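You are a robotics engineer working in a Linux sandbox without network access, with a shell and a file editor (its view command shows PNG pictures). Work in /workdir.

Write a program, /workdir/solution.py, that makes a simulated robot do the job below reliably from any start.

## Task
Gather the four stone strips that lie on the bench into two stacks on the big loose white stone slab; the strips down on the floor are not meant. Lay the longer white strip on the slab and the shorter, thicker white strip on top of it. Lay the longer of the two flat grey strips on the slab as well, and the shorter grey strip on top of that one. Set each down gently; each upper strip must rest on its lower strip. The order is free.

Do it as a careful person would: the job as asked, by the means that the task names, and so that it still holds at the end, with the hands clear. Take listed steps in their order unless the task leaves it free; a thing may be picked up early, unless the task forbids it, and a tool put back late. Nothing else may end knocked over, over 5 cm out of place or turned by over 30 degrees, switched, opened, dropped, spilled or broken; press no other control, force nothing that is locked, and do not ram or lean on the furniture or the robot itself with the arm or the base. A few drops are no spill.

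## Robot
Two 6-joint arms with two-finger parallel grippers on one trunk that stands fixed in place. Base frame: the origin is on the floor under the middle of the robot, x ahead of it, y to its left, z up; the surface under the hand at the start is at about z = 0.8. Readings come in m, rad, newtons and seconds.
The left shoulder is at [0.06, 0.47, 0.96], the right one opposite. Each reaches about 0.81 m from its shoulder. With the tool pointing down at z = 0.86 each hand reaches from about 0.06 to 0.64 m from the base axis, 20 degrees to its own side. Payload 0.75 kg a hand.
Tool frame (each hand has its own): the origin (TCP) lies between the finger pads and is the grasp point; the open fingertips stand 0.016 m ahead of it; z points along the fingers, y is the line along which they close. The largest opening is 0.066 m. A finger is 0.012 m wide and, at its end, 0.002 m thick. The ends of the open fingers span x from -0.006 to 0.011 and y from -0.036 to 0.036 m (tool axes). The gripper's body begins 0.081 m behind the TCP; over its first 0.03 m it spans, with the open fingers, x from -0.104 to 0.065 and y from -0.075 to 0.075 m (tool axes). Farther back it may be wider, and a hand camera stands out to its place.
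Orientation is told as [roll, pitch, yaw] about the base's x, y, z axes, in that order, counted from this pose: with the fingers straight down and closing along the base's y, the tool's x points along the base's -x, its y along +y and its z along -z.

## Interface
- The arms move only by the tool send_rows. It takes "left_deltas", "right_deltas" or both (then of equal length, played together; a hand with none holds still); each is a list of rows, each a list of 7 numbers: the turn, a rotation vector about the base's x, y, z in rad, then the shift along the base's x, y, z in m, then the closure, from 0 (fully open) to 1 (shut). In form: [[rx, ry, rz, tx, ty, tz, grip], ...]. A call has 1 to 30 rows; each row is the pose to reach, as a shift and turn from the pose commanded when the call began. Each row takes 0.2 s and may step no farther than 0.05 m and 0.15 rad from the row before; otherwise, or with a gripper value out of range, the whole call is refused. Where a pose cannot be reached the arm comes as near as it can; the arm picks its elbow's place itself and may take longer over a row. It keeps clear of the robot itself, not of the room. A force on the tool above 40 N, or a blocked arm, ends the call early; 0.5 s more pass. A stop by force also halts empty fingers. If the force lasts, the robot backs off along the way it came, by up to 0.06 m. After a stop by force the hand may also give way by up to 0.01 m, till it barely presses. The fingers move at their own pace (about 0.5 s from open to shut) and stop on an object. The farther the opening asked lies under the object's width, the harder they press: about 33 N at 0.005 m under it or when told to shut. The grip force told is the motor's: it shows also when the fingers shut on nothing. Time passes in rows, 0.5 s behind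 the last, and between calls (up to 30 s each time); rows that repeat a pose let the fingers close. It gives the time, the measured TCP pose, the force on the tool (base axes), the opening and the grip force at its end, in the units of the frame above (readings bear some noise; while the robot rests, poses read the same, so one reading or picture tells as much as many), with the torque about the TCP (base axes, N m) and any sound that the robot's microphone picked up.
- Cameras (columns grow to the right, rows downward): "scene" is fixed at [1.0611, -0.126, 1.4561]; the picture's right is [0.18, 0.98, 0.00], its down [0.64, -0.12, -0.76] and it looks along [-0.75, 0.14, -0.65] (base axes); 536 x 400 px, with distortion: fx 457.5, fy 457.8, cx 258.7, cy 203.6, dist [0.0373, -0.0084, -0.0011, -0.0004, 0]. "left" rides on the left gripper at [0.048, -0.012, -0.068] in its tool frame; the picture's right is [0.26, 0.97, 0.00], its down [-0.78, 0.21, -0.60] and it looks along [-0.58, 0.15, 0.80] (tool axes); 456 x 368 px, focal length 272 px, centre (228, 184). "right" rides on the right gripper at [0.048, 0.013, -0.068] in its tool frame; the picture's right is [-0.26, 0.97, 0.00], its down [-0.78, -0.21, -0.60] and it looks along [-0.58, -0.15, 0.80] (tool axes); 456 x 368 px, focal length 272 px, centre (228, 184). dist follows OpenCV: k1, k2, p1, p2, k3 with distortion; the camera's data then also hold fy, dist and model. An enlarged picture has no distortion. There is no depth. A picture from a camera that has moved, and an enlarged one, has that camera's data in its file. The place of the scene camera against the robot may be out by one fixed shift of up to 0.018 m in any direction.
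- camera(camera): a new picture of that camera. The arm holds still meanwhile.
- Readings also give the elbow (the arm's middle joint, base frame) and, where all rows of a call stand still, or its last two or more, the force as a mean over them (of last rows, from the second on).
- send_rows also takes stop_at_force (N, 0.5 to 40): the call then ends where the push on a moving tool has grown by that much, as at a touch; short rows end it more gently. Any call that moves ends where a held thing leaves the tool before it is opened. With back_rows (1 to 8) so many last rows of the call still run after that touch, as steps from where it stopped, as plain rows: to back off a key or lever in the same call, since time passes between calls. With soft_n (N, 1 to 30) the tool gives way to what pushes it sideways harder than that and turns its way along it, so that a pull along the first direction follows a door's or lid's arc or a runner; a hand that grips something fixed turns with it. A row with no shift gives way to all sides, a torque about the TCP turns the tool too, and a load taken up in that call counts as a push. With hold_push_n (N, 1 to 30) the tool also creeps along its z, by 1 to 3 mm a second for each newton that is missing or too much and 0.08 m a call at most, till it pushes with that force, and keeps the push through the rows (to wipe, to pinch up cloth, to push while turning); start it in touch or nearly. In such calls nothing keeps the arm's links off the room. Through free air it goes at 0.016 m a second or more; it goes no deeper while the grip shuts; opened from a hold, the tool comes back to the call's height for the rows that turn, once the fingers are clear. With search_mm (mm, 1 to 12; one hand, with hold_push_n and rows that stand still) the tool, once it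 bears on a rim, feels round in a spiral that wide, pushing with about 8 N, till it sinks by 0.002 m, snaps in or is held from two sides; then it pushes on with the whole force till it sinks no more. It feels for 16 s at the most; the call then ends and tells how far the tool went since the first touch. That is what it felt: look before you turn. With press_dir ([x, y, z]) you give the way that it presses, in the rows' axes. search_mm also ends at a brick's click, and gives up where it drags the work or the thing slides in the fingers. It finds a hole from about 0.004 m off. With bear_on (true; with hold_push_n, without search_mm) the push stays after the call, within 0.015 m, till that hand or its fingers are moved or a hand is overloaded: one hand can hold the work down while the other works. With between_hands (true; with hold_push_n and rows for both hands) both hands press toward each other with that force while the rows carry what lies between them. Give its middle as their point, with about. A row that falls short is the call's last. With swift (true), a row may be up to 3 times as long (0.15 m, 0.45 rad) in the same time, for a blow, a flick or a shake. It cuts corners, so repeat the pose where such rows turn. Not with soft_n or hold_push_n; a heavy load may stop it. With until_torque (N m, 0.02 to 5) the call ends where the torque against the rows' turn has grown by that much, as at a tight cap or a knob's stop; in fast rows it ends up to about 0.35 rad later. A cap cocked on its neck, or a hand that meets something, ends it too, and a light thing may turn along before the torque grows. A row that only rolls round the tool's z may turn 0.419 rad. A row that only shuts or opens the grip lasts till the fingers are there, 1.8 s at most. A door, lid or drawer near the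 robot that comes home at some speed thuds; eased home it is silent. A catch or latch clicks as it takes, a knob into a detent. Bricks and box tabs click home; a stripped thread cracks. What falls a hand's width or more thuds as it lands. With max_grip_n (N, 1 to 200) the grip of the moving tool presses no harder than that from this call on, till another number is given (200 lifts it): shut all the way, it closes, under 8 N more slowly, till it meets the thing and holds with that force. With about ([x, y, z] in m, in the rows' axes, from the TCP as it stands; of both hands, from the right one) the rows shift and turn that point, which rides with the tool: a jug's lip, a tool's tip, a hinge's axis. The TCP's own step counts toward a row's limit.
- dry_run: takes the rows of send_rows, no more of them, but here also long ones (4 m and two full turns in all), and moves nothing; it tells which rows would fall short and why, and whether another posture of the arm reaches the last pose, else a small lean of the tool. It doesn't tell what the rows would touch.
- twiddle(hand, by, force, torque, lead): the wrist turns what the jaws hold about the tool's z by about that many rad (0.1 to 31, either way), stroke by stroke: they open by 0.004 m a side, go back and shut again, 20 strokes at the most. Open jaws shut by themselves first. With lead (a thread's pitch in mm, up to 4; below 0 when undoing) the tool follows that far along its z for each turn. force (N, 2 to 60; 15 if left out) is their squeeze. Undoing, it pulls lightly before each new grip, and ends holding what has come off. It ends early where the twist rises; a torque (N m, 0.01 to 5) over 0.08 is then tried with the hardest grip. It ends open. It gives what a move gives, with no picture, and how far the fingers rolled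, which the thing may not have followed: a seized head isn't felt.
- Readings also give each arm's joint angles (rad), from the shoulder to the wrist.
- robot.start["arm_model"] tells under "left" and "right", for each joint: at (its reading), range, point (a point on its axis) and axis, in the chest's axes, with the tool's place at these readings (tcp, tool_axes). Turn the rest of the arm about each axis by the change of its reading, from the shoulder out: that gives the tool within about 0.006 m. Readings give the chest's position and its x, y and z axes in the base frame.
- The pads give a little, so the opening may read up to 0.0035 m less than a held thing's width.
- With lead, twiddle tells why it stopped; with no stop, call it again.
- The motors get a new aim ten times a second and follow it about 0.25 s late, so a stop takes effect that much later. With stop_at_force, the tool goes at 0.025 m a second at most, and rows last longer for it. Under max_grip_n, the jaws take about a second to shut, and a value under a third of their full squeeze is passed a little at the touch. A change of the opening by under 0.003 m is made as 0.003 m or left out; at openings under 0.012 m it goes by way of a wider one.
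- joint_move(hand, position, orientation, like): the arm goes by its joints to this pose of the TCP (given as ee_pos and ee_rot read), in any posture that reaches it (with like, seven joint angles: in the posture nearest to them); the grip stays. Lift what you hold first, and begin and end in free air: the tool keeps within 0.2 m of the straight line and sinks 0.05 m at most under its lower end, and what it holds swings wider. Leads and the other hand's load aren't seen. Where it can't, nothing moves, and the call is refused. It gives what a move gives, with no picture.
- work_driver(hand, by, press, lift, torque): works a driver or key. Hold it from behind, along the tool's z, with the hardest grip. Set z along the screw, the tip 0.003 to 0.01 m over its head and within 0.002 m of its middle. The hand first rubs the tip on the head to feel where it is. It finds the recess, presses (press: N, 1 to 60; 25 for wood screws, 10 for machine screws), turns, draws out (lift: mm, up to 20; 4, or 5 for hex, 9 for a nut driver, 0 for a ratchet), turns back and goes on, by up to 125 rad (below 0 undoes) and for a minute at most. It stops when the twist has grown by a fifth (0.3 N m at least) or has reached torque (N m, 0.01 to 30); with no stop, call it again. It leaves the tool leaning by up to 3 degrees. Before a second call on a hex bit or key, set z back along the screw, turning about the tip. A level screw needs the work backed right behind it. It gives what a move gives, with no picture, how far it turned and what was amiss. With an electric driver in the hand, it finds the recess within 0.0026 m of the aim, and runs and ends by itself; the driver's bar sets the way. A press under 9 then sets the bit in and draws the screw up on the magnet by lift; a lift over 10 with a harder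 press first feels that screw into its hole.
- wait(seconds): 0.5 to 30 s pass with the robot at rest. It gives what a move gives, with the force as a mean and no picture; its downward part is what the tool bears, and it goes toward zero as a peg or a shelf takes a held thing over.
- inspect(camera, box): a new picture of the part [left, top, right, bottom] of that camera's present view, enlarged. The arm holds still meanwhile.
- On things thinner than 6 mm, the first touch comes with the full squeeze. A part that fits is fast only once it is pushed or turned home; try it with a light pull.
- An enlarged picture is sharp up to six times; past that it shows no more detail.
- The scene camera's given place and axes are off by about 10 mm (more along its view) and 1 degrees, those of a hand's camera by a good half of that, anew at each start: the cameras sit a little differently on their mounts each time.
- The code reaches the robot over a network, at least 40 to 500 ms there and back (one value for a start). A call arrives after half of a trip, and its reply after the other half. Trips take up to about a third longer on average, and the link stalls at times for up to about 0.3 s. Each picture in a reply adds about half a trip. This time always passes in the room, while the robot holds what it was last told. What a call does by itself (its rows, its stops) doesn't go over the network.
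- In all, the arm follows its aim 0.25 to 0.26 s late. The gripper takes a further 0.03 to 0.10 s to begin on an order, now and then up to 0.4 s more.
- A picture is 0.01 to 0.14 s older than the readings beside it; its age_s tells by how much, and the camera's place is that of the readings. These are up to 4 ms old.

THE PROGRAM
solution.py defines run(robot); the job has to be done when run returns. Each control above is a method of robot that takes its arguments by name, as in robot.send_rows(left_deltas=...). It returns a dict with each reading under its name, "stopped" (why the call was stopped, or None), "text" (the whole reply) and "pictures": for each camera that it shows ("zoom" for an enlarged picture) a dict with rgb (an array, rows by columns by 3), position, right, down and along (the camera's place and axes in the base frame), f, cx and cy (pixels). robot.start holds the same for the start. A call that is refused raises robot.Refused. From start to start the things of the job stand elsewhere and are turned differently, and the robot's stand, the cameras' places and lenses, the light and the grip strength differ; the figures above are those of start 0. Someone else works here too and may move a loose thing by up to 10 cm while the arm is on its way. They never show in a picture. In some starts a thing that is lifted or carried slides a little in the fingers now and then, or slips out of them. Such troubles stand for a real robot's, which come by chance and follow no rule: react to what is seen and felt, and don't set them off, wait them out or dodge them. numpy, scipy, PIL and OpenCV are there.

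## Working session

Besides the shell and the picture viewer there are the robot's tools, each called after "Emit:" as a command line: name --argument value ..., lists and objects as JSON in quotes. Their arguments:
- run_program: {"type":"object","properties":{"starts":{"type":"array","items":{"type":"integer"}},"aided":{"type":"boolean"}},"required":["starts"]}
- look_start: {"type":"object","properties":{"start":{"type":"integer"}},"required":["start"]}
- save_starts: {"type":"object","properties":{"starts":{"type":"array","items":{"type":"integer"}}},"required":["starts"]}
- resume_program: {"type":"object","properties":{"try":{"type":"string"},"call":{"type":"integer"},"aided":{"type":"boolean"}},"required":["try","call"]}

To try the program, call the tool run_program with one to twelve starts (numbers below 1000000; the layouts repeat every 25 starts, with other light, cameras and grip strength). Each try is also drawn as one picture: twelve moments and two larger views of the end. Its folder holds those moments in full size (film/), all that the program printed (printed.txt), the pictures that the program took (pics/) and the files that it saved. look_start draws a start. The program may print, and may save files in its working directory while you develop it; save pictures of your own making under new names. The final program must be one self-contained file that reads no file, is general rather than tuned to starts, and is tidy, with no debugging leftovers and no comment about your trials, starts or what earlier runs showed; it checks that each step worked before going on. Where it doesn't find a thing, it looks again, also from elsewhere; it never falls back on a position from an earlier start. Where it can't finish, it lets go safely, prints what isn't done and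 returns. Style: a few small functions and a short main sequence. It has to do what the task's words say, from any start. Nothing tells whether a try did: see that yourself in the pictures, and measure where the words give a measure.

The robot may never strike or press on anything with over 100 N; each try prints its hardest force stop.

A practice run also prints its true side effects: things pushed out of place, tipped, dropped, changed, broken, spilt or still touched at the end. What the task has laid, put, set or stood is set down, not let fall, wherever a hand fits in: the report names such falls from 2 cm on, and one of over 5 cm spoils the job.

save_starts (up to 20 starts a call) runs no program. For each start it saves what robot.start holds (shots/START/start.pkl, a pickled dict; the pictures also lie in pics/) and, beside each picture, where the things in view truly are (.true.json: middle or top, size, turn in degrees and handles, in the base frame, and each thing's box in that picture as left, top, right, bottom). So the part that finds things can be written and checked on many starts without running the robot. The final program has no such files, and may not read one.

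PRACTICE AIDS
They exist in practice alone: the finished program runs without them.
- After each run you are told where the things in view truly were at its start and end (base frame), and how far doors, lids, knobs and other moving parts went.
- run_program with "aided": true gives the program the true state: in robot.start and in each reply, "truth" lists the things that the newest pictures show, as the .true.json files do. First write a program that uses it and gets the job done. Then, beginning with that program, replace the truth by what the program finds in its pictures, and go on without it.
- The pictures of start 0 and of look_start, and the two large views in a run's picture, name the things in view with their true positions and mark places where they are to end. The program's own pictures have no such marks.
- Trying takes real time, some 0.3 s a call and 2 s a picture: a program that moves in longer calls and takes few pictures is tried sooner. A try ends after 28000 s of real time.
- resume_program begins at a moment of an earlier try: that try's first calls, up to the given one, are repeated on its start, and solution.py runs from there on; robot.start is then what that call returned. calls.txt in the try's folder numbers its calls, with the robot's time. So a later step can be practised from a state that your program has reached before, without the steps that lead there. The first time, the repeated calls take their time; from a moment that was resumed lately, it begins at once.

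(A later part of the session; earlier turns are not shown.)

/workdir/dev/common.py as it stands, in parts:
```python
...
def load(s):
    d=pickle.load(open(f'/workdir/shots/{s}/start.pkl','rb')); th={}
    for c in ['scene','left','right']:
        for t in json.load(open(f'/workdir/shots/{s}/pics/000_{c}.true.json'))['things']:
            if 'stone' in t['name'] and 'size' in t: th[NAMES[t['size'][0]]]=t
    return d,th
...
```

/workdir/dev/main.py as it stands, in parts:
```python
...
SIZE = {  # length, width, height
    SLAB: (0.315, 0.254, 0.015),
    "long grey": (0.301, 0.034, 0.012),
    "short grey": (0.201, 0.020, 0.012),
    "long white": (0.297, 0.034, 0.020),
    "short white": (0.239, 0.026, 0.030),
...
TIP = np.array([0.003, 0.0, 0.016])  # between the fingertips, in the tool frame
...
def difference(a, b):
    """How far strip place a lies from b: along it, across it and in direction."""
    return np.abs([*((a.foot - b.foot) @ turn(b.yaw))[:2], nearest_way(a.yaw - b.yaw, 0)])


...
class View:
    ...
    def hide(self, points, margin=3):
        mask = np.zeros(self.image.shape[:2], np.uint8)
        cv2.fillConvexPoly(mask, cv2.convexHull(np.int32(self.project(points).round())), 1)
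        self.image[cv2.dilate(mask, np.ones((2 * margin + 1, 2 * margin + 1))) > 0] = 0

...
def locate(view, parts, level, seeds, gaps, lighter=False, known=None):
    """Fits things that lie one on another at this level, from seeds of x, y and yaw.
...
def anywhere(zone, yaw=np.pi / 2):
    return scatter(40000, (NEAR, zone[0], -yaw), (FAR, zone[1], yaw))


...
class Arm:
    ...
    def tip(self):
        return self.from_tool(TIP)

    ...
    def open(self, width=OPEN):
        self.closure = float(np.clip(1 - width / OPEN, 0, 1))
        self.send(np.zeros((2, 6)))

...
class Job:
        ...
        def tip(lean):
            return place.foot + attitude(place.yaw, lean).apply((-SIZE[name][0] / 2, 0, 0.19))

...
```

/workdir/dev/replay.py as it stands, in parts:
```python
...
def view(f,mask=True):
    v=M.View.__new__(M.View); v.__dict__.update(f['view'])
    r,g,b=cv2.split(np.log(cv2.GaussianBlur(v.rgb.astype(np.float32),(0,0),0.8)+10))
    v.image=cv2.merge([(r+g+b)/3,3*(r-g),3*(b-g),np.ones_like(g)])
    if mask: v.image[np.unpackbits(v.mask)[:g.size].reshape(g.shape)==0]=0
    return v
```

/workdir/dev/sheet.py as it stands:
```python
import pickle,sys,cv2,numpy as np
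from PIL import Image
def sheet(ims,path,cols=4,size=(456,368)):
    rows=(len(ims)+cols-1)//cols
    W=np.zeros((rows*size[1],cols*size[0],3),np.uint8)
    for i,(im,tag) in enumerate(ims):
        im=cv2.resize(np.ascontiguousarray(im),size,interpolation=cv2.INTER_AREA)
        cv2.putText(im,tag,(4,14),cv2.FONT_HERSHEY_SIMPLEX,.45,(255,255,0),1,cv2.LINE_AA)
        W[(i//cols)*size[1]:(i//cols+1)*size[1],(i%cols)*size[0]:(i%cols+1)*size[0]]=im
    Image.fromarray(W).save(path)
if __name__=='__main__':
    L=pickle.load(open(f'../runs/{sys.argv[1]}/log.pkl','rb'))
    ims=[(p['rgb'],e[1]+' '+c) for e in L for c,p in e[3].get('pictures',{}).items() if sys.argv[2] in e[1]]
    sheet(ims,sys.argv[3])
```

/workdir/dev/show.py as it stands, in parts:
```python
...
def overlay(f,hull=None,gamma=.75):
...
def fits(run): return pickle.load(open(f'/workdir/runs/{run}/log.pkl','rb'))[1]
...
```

View /tmp/a.png

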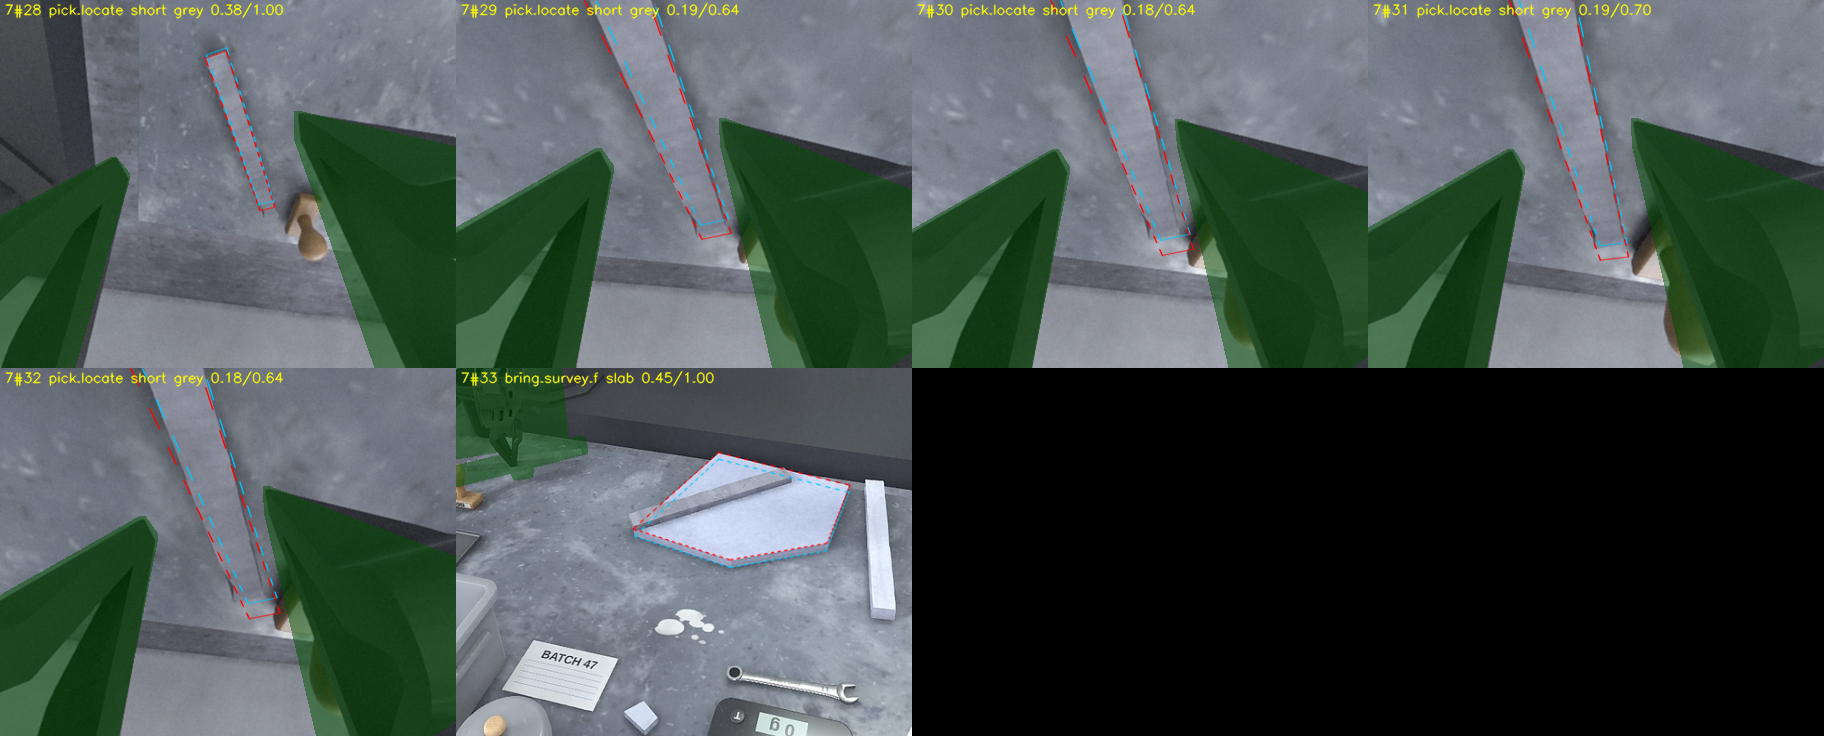

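```bash
cd /workdir/dev && cat > an8.py <<'E'
import pickle,sys,numpy as np
from scipy.spatial.transform import Rotation as Rot
np.set_printoptions(suppress=True,linewidth=220,precision=1)
NAMES={.297:'long white',.239:'short white',.301:'long grey',.201:'short grey',.315:'slab'}
D=np.diag([-1.,1,-1]);TIP=np.array([.003,0,.016])
for run in sys.argv[1:]:
    L,F=pickle.load(open(f'../runs/{run}/log.pkl','rb'))
    prev=None;acc=[]
    def flush():
        global acc
        if acc:
            a=np.array([x[1] for x in acc]); print(run,acc[0][0],'n',len(a),'first',a[0],'last',a[-1],'max tilt',a[:,3].max(),'grip',acc[0][2])
        acc=[]
    for name,where,kw,r in L:
        if name!='send_rows': continue
        side='left' if 'left_deltas' in kw else 'right'
        if 'carry' not in where:
            if 'survey' not in where: flush()
            continue
        R=Rot.from_euler('xyz',r[side+'_ee_rot']); tip=R.apply(D@TIP)+r[side+'_ee_pos']; yaw=r[side+'_ee_rot'][2]
        T=[t for t in r.get('truth',[]) if 'stone' in t['name'] and t.get('size') and t['size'][0] in NAMES and t['size'][0]!=.315]
        if not T or r[side+'_grip_width']<.01: continue
        t=min(T,key=lambda t:np.linalg.norm(np.subtract(t['centre'],tip))-.5*t['centre'][2])
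        d=np.subtract(t['centre'],tip); 
        if np.linalg.norm(d)>.05: continue
        acc.append((NAMES[t['size'][0]],[1e3*(d[0]*np.cos(yaw)+d[1]*np.sin(yaw)),1e3*(-d[0]*np.sin(yaw)+d[1]*np.cos(yaw)),(t['yaw']-np.degrees(yaw)+90)%180-90,t['tilt'],np.degrees(yaw),np.degrees(r[side+'_ee_rot'][1])],r[side+'_grasp_force']))
    flush()
E
python an8.py 005_start0 005_start16 006_start0 006_start16 006_start2 006_start7 007_start0 007_start16 007_start2 007_start7
python - <<'E'
import sys; sys.path.insert(0,'/workdir/dev')
import show,cv2,numpy as np
from PIL import Image
F=show.fits('007_start7')
a=F[28]['view']['rgb'][20:240,170:340]; b=show.overlay(F[28])[20:240,170:340]
c=F[30]['view']['rgb'][80:300,140:310]; d=show.overlay(F[30])[80:300,140:310]
g=lambda im:(255*(im/255.)**.75).astype(np.uint8)
Image.fromarray(cv2.resize(np.hstack([g(a),b,g(c),d]),None,fx=2.8,fy=2.8,interpolation=cv2.INTER_CUBIC)).save('/tmp/a.png')
E
```

```text
005_start0 long grey n 6 first [-7.2  0.5 -2.5  2.  13.5  1.1] last [-7.1  0.5 -1.6  1.   6.6 -0.1] max tilt 2.0 grip 33.3
005_start0 short grey n 2 first [-9.9  0.8 -3.7  2.   6.7 -0.2] last [-10.    1.8  -3.5   2.    6.5   0.4] max tilt 2.0 grip 32.2
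005_start0 short grey n 9 first [-1.5  0.4 -2.5  2.   4.5  0.1] last [-3.1  0.2 -1.9  2.  13.9  0.3] max tilt 2.0 grip 32.8
005_start16 long white n 6 first [-7.1 -2.   0.8  1.  -4.8  1.4] last [-10.1  -3.4   0.8   1.   14.2  -0.3] max tilt 2.0 grip 33.3
005_start16 short white n 45 first [ -5.5  -0.5   1.1   1.  -44.1  -4.4] last [-8.1 -3.   1.3  2.  13.7 -5.4] max tilt 3.0 grip 32.8
006_start0 long grey n 5 first [-3.9  0.6 -3.1  1.  13.1  0.6] last [-4.  -0.1 -2.6  1.   7.6 -0.1] max tilt 1.0 grip 33.4
006_start0 short grey n 9 first [ 1.3  0.8 -2.8  1.   5.8  0. ] last [ 0.7  0.2 -2.6  1.   7.6  0.2] max tilt 1.0 grip 32.7
006_start0 long white n 6 first [-0.7 -2.2 -0.5  1.   6.5 -9. ] last [ -1.9  -1.4  -0.    0.    6.  -10. ] max tilt 1.0 grip 33.1
006_start0 short white n 10 first [ 1.7 -1.1  0.   1.   7.  -8.8] last [  0.4  -1.7   0.4   1.    5.6 -10.2] max tilt 1.0 grip 32.8
006_start16 long grey n 8 first [-15.1   3.4  -3.2   1.    5.2 -23.8] last [-15.9   6.5  -2.5   1.   12.5 -25.1] max tilt 1.0 grip 32.9
006_start16 short grey n 29 first [  0.5  -2.6  -4.7   0.  104.7 -24.8] last [ -2.7   5.7  -3.6   5.   12.6 -24.7] max tilt 5.0 grip 33.3
006_start2 long grey n 6 first [0.4 7.4 0.  1.  5.  0.9] last [ 1.  10.9 -0.2  1.  21.2  0. ] max tilt 1.0 grip 33.0
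006_start2 short grey n 9 first [  0.3   4.3  -0.2   0.  -18.8   0.5] last [ 2.7 11.1  0.3  0.  20.7 -0.1] max tilt 1.0 grip 33.3
006_start2 long white n 7 first [ 9.1 -4.3 -0.1  1.  -2.9  1.3] last [ 4.6 -8.2 -0.2  2.  15.2 -0.2] max tilt 2.0 grip 33.5
006_start7 long grey n 7 first [-2.   1.3 -2.8  0.  -7.2  0.6] last [ -4.1  -0.5  -2.6   2.  -47.4  -0.8] max tilt 2.0 grip 20.0
006_start7 short grey n 23 first [-10.5   1.5  -5.7   2.  -55.3   0. ] last [ -5.3   1.3  -3.3   8.  132.3  -0.2] max tilt 8.0 grip 19.6
006_start7 long white n 1 first [ 4.9 -1.6 -1.7  1.   7.7  0.6] last [ 4.9 -1.6 -1.7  1.   7.7  0.6] max tilt 1.0 grip 19.7
006_start7 long white n 6 first [ 3.7 -1.  -1.1  1.   9.1  0.8] last [  5.2  -1.3  -1.4   1.  -52.6   0.1] max tilt 1.0 grip 19.6
006_start7 short white n 51 first [ 3.   0.6 -2.4  1.  34.4  0.5] last [ 2.2  0.6 -2.5  1.  34.5 -0.5] max tilt 2.0 grip 20.4
006_start7 short white n 1 first [ 9.4  0.7 -2.2  0.  34.2  0.4] last [ 9.4  0.7 -2.2  0.  34.2  0.4] max tilt 0.0 grip 20.7
006_start7 short white n 49 first [ 3.4 -0.4 -1.5  0.  34.5  0.3] last [ 3.3  0.3 -2.   0.  35.  -0.8] max tilt 2.0 grip 20.5
006_start7 short white n 53 first [ 5.8 -0.3 -2.   0.  35.   0.3] last [ 6.  -0.3 -1.8  1.  34.8 -0.4] max tilt 3.0 grip 20.1
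007_start0 long grey n 6 first [-5.5  0.7 -2.4  1.  13.4  1.1] last [-6.1 -0.1 -2.2  1.   9.2 -0.1] max tilt 1.0 grip 32.7
007_start0 short grey n 7 first [-5.6  1.  -3.2  2.   6.2 -0.3] last [-5.7  0.2 -2.3  1.   9.3  0.1] max tilt 2.0 grip 33.1
007_start0 long white n 6 first [-2.1 -1.2 -0.1  2.   6.1 -8.8] last [-2.8 -1.1 -0.   0.   6.  -9.8] max tilt 2.0 grip 33.1
007_start0 short white n 9 first [ -7.7  -1.5   0.2   2.    6.8 -13.2] last [ -7.6  -1.8   0.1   1.    5.9 -14.9] max tilt 2.0 grip 32.5
007_start16 long grey n 8 first [-15.4   3.5  -4.    2.    6.  -23.1] last [-17.1   6.1  -3.6   1.   13.6 -24.9] max tilt 2.0 grip 32.6
007_start16 short grey n 8 first [ -6.2  -3.4  -4.    0.  104.  -29.9] last [ -7.5   5.4  -2.2   3.   14.2 -30.1] max tilt 3.0 grip 33.1
007_start16 long white n 6 first [-9.2 -2.1  0.7  1.  -4.7  1.4] last [-11.4  -3.6   0.4   1.   14.6  -0.4] max tilt 1.0 grip 33.3
007_start16 short white n 10 first [ -0.4   0.5   0.9   1.  -43.9  -4.5] last [-2.8 -3.7  1.3  2.  14.7 -5.6] max tilt 2.0 grip 32.7
007_start2 long grey n 6 first [-7.7  7.5 -0.6  1.   4.6  0.8] last [-8.2 11.1 -0.3  2.  17.3  0. ] max tilt 2.0 grip 32.9
007_start2 short grey n 7 first [ -3.4   4.4  -0.2   1.  -19.8   0.7] last [-2.1 11.2 -0.6  2.  17.6  0.1] max tilt 2.0 grip 33.2
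007_start2 long white n 7 first [ 4.7 -4.7 -1.4  2.  -2.6  1.3] last [-0.  -7.9 -0.6  1.  14.6 -0.5] max tilt 2.0 grip 32.8
007_start2 short white n 11 first [ -6.8   2.1  -1.5   1.  -79.5   0.1] last [-10.5  -7.6  -0.4   5.   14.4  -0.4] max tilt 5.0 grip 32.9
007_start7 long grey n 7 first [-7.   1.6 -2.7  1.  -7.3  0.8] last [ -9.8   0.   -3.5   1.  -47.5  -0.7] max tilt 1.0 grip 20.0
007_start7 short grey n 80 first [-24.9   1.8  -4.3   3.  -52.7  -5.2] last [-20.2   0.9  -3.7  11.  139.7  -5.9] max tilt 17.0 grip 20.9
007_start7 long white n 2 first [ 1.5 -0.8 -2.3  1.   7.3  0.9] last [ 1.  -2.  -1.9  1.   7.9  0.3] max tilt 1.0 grip 20.3
007_start7 long white n 4 first [ 1.4 -1.2 -2.4  2.   0.4  1.2] last [  1.9  -1.8  -1.6   2.  -37.4   0.8] max tilt 2.0 grip 19.8
007_start7 short white n 1 first [-1.9  0.9 -1.4  0.  34.4  0. ] last [-1.9  0.9 -1.4  0.  34.4  0. ] max tilt 0.0 grip 0.0
007_start7 short white n 8 first [ 7.8 -0.  -1.7  1.  34.7  0.6] last [  8.5  -1.2  -0.6   1.  -37.4   0.8] max tilt 1.0 grip 20.3
```

View /tmp/a.png

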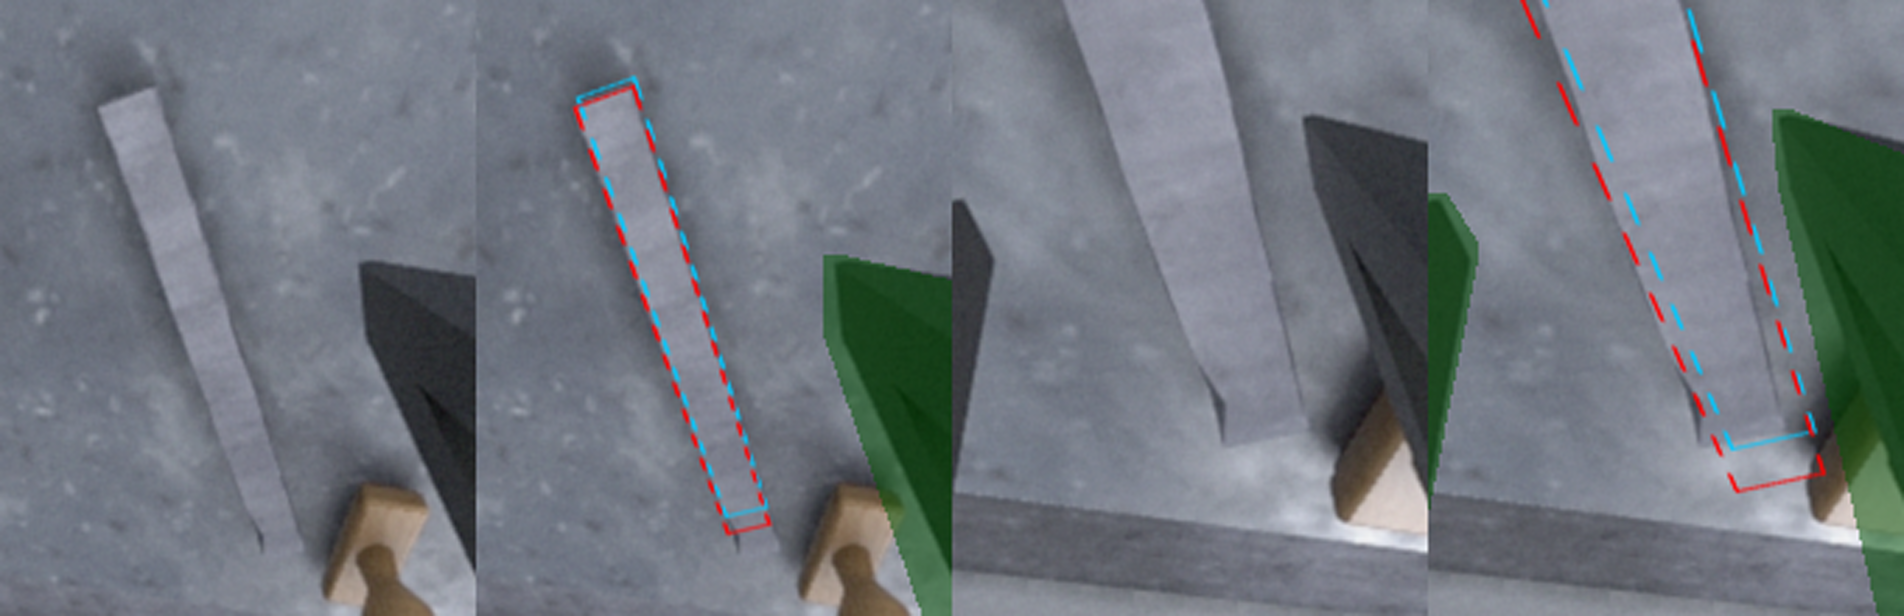

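```bash
cd /workdir/dev && cat > an9.py <<'E'
import pickle,sys,numpy as np
from scipy.spatial.transform import Rotation as Rot
D=np.diag([-1.,1,-1]);TIP=np.array([.003,0,.016])
for run in sys.argv[1:]:
    L,F=pickle.load(open(f'../runs/{run}/log.pkl','rb'))
    acc=[];tag=''
    for name,where,kw,r in L:
        if name!='send_rows': continue
        side='left' if 'left_deltas' in kw else 'right'
        R=Rot.from_euler('xyz',r[side+'_ee_rot']); tip=R.apply(D@TIP)+r[side+'_ee_pos']
        if 'feel_down' in where:
            acc.append(f"{(tip[2]-.8)*1e3:5.1f}/{r[side+'_contact_force'][2]:3.0f}{'!' if r['stopped'] else ' '}"); tag=where[:4]+f" r={np.hypot(tip[0]-.06,abs(tip[1])-.47):.2f}"
        elif acc:
            print(run[4:],tag,' '.join(acc)); acc=[]
E
python an9.py 007_start0 007_start16 007_start2 007_start7 006_start7 006_start16 006_start2 | sort -k2,3
```

```text
start2 pick r=0.26  41.3/  7   29.2/  7   17.3/  8    5.2/  7    1.1/ 16    1.2/  6!
start7 pick r=0.27  11.8/  7    0.5/  6!   0.3/ 29    0.5/  1 
start7 pick r=0.28  12.3/  7    0.4/  3!   0.1/ 29    0.3/  5 
start7 pick r=0.28  37.6/  7   24.3/  7    8.2/  7    0.3/ 22    0.4/  7!
start7 pick r=0.28  38.6/  7   25.8/  7   13.2/  8    4.0/  7    0.5/ 22    0.5/  6!
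start7 pick r=0.29  11.0/  6    0.4/  3!   0.2/ 30    0.5/ -1 
start7 pick r=0.29  11.8/  7    0.5/  0!   0.1/ 29    0.4/  2 
start7 pick r=0.31   9.9/  6   -0.2/  2!  -0.4/ 30   -0.3/  2 
start7 pick r=0.32  24.0/  6   13.5/  6    5.9/  6    0.7/ 11    0.7/ 27    0.8/ 38    0.8/ 14 
start16 pick r=0.35  40.3/  6   28.0/  6   15.1/  6    3.4/  6    0.7/ 20    0.8/ 29    0.9/  5!
start0 pick r=0.36  25.5/  7   15.4/  6    5.5/  6    0.6/  7    0.1/ 18   -0.2/ 34    0.0/ 18 
start7 pick r=0.37  31.0/  6   17.8/  7    5.9/  7    0.5/  6    0.3/ 24    0.1/ 34    0.3/ 16 
start7 pick r=0.38  28.5/  6   15.6/  6    5.8/  6    2.5/ 11    2.1/ 15    0.3/ 24    0.1/ 33    0.3/ 14 
start16 pick r=0.40  22.8/  7   12.2/  5    4.6/  5    2.9/ 12    2.9/ 17    2.8/ 27    2.6/ 10 
start7 pick r=0.40   9.0/  6    0.6/  3!   0.5/ 20    0.7/ -2 
start7 pick r=0.40  11.4/  6    0.5/  2!   0.3/ 20    0.5/ -1 
start7 pick r=0.40  13.1/  5    0.6/  3!   0.5/ 19    0.6/  2 
start2 pick r=0.45  11.6/  5    0.9/  3!   0.8/ 19    0.9/  1 
start0 pick r=0.46  32.9/  5   21.7/  6    9.6/  6    3.7/  5    1.1/ 11    0.8/ 20    0.8/ 24    1.0/ 11 
start2 pick r=0.46  37.0/  5   25.6/  6   12.9/  4    5.3/  5    0.9/  9    0.8/ 11    0.6/ 19    0.7/ 10 
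start0 pick r=0.47  26.8/  4   15.4/  6    6.0/  7    0.6/  6    0.3/ 12   -0.0/ 21    0.1/ 11 
start2 pick r=0.47  10.1/  5    0.4/ -1!   0.2/ 16    0.1/  2 
start16 pick r=0.48  13.3/  5    1.4/ -0!   1.6/ 17    1.4/ -0 
start2 pick r=0.48  26.9/  4   15.0/  5    5.6/  5    0.7/  7    0.5/ 15    0.4/ 17    0.4/  9 
start0 pick r=0.50  44.7/  5   32.9/  3   20.8/  5   10.3/  6    2.0/  6    1.9/ 12    1.5/ 22    1.7/ 10 
start16 pick r=0.50  33.1/  1   22.4/  6   11.5/  5    4.2/  3    0.5/  6    0.3/ 14    0.2/ 18    0.3/  8 
start2 pick r=0.50  11.6/  5    0.6/  1!   0.6/ 18    0.5/  0 
start2 pick r=0.51  21.9/  2    7.5/  2    2.2/  3    0.7/ 10    0.7/ 18    0.8/ 22    1.0/  8 
start7 pick r=0.53  11.0/  4    7.9/ -2!   1.9/  5    0.4/ -1!   0.3/ 14    1.4/ -2 
start7 pick r=0.53  25.0/  1   17.9/  5    4.6/  5    0.4/  5    0.2/ 11    0.1/ 20    0.2/  9 
start16 pick r=0.62  11.0/  5    3.2/ -1!   3.2/ 16    4.2/ -1 
start16 pick r=0.62  22.3/  5   10.1/  5    3.3/  8    3.0/ 13    3.4/ 17    3.3/  9 
start7 set_ r=0.43  25.4/  1   19.6/ -1   16.8/ -1   15.3/ 12   15.2/ 18   15.3/  8 
start7 set_ r=0.43  45.5/ -5   39.6/  2   35.2/  3   35.1/ 11   35.0/ 19   35.0/  6 
start7 set_ r=0.44  29.2/ -3!  18.8/  3   15.5/ -1!  15.3/ 15   15.3/ -2 
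start2 set_ r=0.51  28.8/-10   20.0/ -2!  15.1/ 12   15.1/  4!  15.2/ 17   15.2/ -2 
start2 set_ r=0.51  32.7/ -1!  20.6/  1   15.5/  2!  14.9/ 15   15.3/ -1 
start2 set_ r=0.51  32.8/ -5   29.7/ -0!  18.8/  1   14.9/ -4!  14.9/ 16   15.0/ -3 
start0 set_ r=0.52  26.2/  4   19.5/  3   15.6/  3   13.8/  7   13.7/ 16   13.7/ 19   13.8/  4 
start0 set_ r=0.52  36.3/ -2   30.5/  4   26.7/ 10   26.7/ 14   26.6/ 20   26.7/  6 
start2 set_ r=0.52  25.3/ -1   22.8/ -3   17.4/  0   15.1/  0   15.0/ 13   15.0/ 18   15.1/  4 
start2 set_ r=0.52  27.4/  3   14.4/  0!  14.5/ 16   14.6/ -2 
start2 set_ r=0.52  42.0/ -0   34.9/ -3!  27.5/  4   26.6/  1!  26.5/ 17   26.4/ -1 
start2 set_ r=0.52  48.7/  3   41.8/  3   37.6/  3   35.7/ 12   35.7/ 17   35.6/ 18   35.6/  3 
start2 set_ r=0.53  25.0/  2   18.5/  2   14.3/ 12   14.6/  7   14.5/ 16   14.5/  6 
start2 set_ r=0.53  38.8/  4   31.9/  3   27.1/  5   26.4/ 10   26.4/ 17   26.4/  6 
start7 set_ r=0.54  38.2/  0!  30.5/  5   28.8/ -3!  28.0/ 15   29.9/ -2 
start7 set_ r=0.54  43.3/ -2!  33.5/  3   27.7/  1!  27.6/ 15   29.2/ -2 
start7 set_ r=0.54  44.5/  1   42.5/  1!  32.4/  4   30.8/ -4!  28.1/ 12   28.1/ -1!  28.0/ 13   30.4/ -2 
start7 set_ r=0.55  30.1/  2   20.8/  1   17.4/ -2   16.5/ 11   16.4/ 17   16.4/ 10 
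start7 set_ r=0.55  30.5/ -3!  19.8/  3   15.5/ -2!  14.3/ 10   15.4/ -1 
start7 set_ r=0.55  31.0/ -6   26.8/ -3!  17.4/  2   15.7/ -3!  14.2/ 13   16.9/ -3 
start7 set_ r=0.55  34.2/ -1!  22.7/  3   15.9/ -2!  14.6/  9   14.5/ -3 
start7 set_ r=0.55  39.0/  4   33.9/  6   32.3/  7   32.3/ 12   31.8/ 16   31.8/  6 
start16 set_ r=0.56  27.0/  0   19.8/  1   16.3/ -2   15.3/  8   15.2/ 15   15.3/ 16   15.4/  1 
start16 set_ r=0.56  47.8/  1   40.7/ -1   35.3/  8   35.4/  7   35.3/ 16   35.4/  6 
start7 set_ r=0.56  28.1/ -5   22.8/  2   18.1/ -1   17.2/  6   17.0/  7   17.0/ 14   17.0/  6 
start0 set_ r=0.58  23.9/ -6   20.4/  1   15.3/ -1   14.8/  4   14.7/ 15   14.8/  5 
start0 set_ r=0.58  39.2/ -6   35.2/  6   35.0/  0   34.9/ 16   35.0/  4 
start16 set_ r=0.59  40.7/ -2   24.0/  2   19.0/  1   18.7/ 13   19.3/ 12   19.2/  5 
start16 set_ r=0.59  44.2/  3   36.8/  4   31.6/  0   31.5/  4   31.5/ 10   31.5/  4 
start16 set_ r=0.60  31.7/  3   21.1/ -2!  21.1/ 13   21.0/ -2 
start16 set_ r=0.60  35.7/ -2   34.4/ -2!  30.6/ 10   30.5/  0!  30.4/ 11   30.5/ -1 
start16 set_ r=0.60  38.4/  3   32.8/ -2!  30.4/ 10   30.4/ -1!  30.4/ 12   31.0/ -0 
start16 set_ r=0.60  44.1/  1!  35.3/  4   30.8/ -3!  30.3/  8   30.3/ -3 
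start7 with r=0.28  14.6/  2    5.9/ -3!   5.2/ 26    5.3/ -4 
start7 with r=0.29  13.0/  3    8.7/ -2!   7.5/ 26    7.5/ -3 
start7 with r=0.29  13.5/  4   10.1/ -3!   9.7/ 25    9.7/ -2 
```

```bash
cd /workdir/dev && cat > t3.py <<'E'
import sys,numpy as np,main as M,replay as R
from copy import deepcopy
for run in sys.argv[1:]:
    L,F=R.log(run)
    for i,f in enumerate(F):
        if len(f['parts'])<2: continue
        v=R.view(f); lo,up=f['parts']; T=f['truth']
        if not hasattr(v,'slab_colour'): continue
        d=np.subtract(T[up]['centre'],T[lo]['centre']); good=abs(d[2]-(M.SIZE[lo][2]+M.SIZE[up][2])/2)<.003
        a=M.locate(v,[lo],M.BENCH,M.anywhere(v.zone),(.007,.003))
        u0=M.locate(v,[up],M.BENCH,M.anywhere(v.zone),(.007,.003))
        w=deepcopy(v); w.hide(a.hull,0)
        b=M.locate(w,[up],M.BENCH,M.anywhere(v.zone),(.007,.003))
        w=deepcopy(v); w.hide(f['hull'],3)
        c=M.locate(w,[up],M.BENCH,M.anywhere(v.zone),(.007,.003))
        print(run,i,up,'GOOD' if good else 'bad ',f"stack {f['score']:.2f} lower {a.score:.2f} upper-free {u0.score:.2f} {1e3*M.difference(u0.place,a.place)[:2]} upper|lower {b.score:.2f} upper|stack {c.score:.2f}",flush=True)
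E
timeout 550 python t3.py 007_start7 007_start0 007_start16 007_start2 006_start0 006_start2
```

```text
007_start7 60 short grey bad  stack 0.23 lower 0.46 upper-free 0.36 [26.41  34.686] upper|lower 0.31 upper|stack 0.22
007_start7 73 short grey bad  stack 0.24 lower 0.46 upper-free 0.36 [27.274 35.004] upper|lower 0.30 upper|stack 0.22
007_start7 86 short grey bad  stack 0.24 lower 0.46 upper-free 0.37 [26.387 34.854] upper|lower 0.30 upper|stack 0.22
007_start7 93 short white bad  stack 0.24 lower 0.42 upper-free 0.25 [21.953  3.717] upper|lower 0.17 upper|stack 0.17
007_start7 103 short grey bad  stack 0.24 lower 0.46 upper-free 0.36 [26.22  34.727] upper|lower 0.31 upper|stack 0.22
007_start7 110 short white GOOD stack 0.37 lower 0.27 upper-free 0.40 [10.526  9.238] upper|lower 0.17 upper|stack 0.17
007_start7 114 short grey bad  stack 0.22 lower 0.41 upper-free 0.37 [26.997 34.926] upper|lower 0.31 upper|stack 0.22
007_start0 38 short grey GOOD stack 0.36 lower 0.41 upper-free 0.33 [56.123  2.393] upper|lower 0.10 upper|stack 0.10
007_start0 51 short grey GOOD stack 0.36 lower 0.41 upper-free 0.34 [6.107 0.958] upper|lower 0.13 upper|stack 0.13
007_start0 59 short white GOOD stack 0.28 lower 0.37 upper-free 0.38 [20.057  1.577] upper|lower 0.05 upper|stack 0.07
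007_start0 63 short grey GOOD stack 0.36 lower 0.41 upper-free 0.33 [56.254  2.214] upper|lower 0.18 upper|stack 0.18
007_start16 38 short grey GOOD stack 0.33 lower 0.40 upper-free 0.34 [6.337 1.674] upper|lower 0.11 upper|stack 0.12
007_start16 51 short grey GOOD stack 0.33 lower 0.40 upper-free 0.34 [6.403 1.736] upper|lower 0.15 upper|stack 0.15
007_start16 59 short white GOOD stack 0.37 lower 0.39 upper-free 0.34 [0.173 0.194] upper|lower 0.11 upper|stack 0.11
007_start16 63 short grey GOOD stack 0.33 lower 0.40 upper-free 0.35 [7.011 1.729] upper|lower 0.11 upper|stack 0.09
007_start2 38 short grey GOOD stack 0.26 lower 0.23 upper-free 0.27 [39.719  6.366] upper|lower 0.15 upper|stack 0.10
007_start2 51 short grey GOOD stack 0.27 lower 0.24 upper-free 0.25 [84.994  4.37 ] upper|lower 0.17 upper|stack 0.08
007_start2 58 short white GOOD stack 0.30 lower 0.31 upper-free 0.36 [5.1   8.769] upper|lower 0.11 upper|stack 0.19
007_start2 62 short grey GOOD stack 0.26 lower 0.25 upper-free 0.29 [43.69   6.633] upper|lower 0.13 upper|stack 0.11Traceback (most recent call last):
  File "/workdir/dev/t3.py", line 10, in <module>
    a=M.locate(v,[lo],M.BENCH,M.anywhere(v.zone),(.007,.003))
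                                         ^^^^^^
AttributeError: 'View' object has no attribute 'zone'
```

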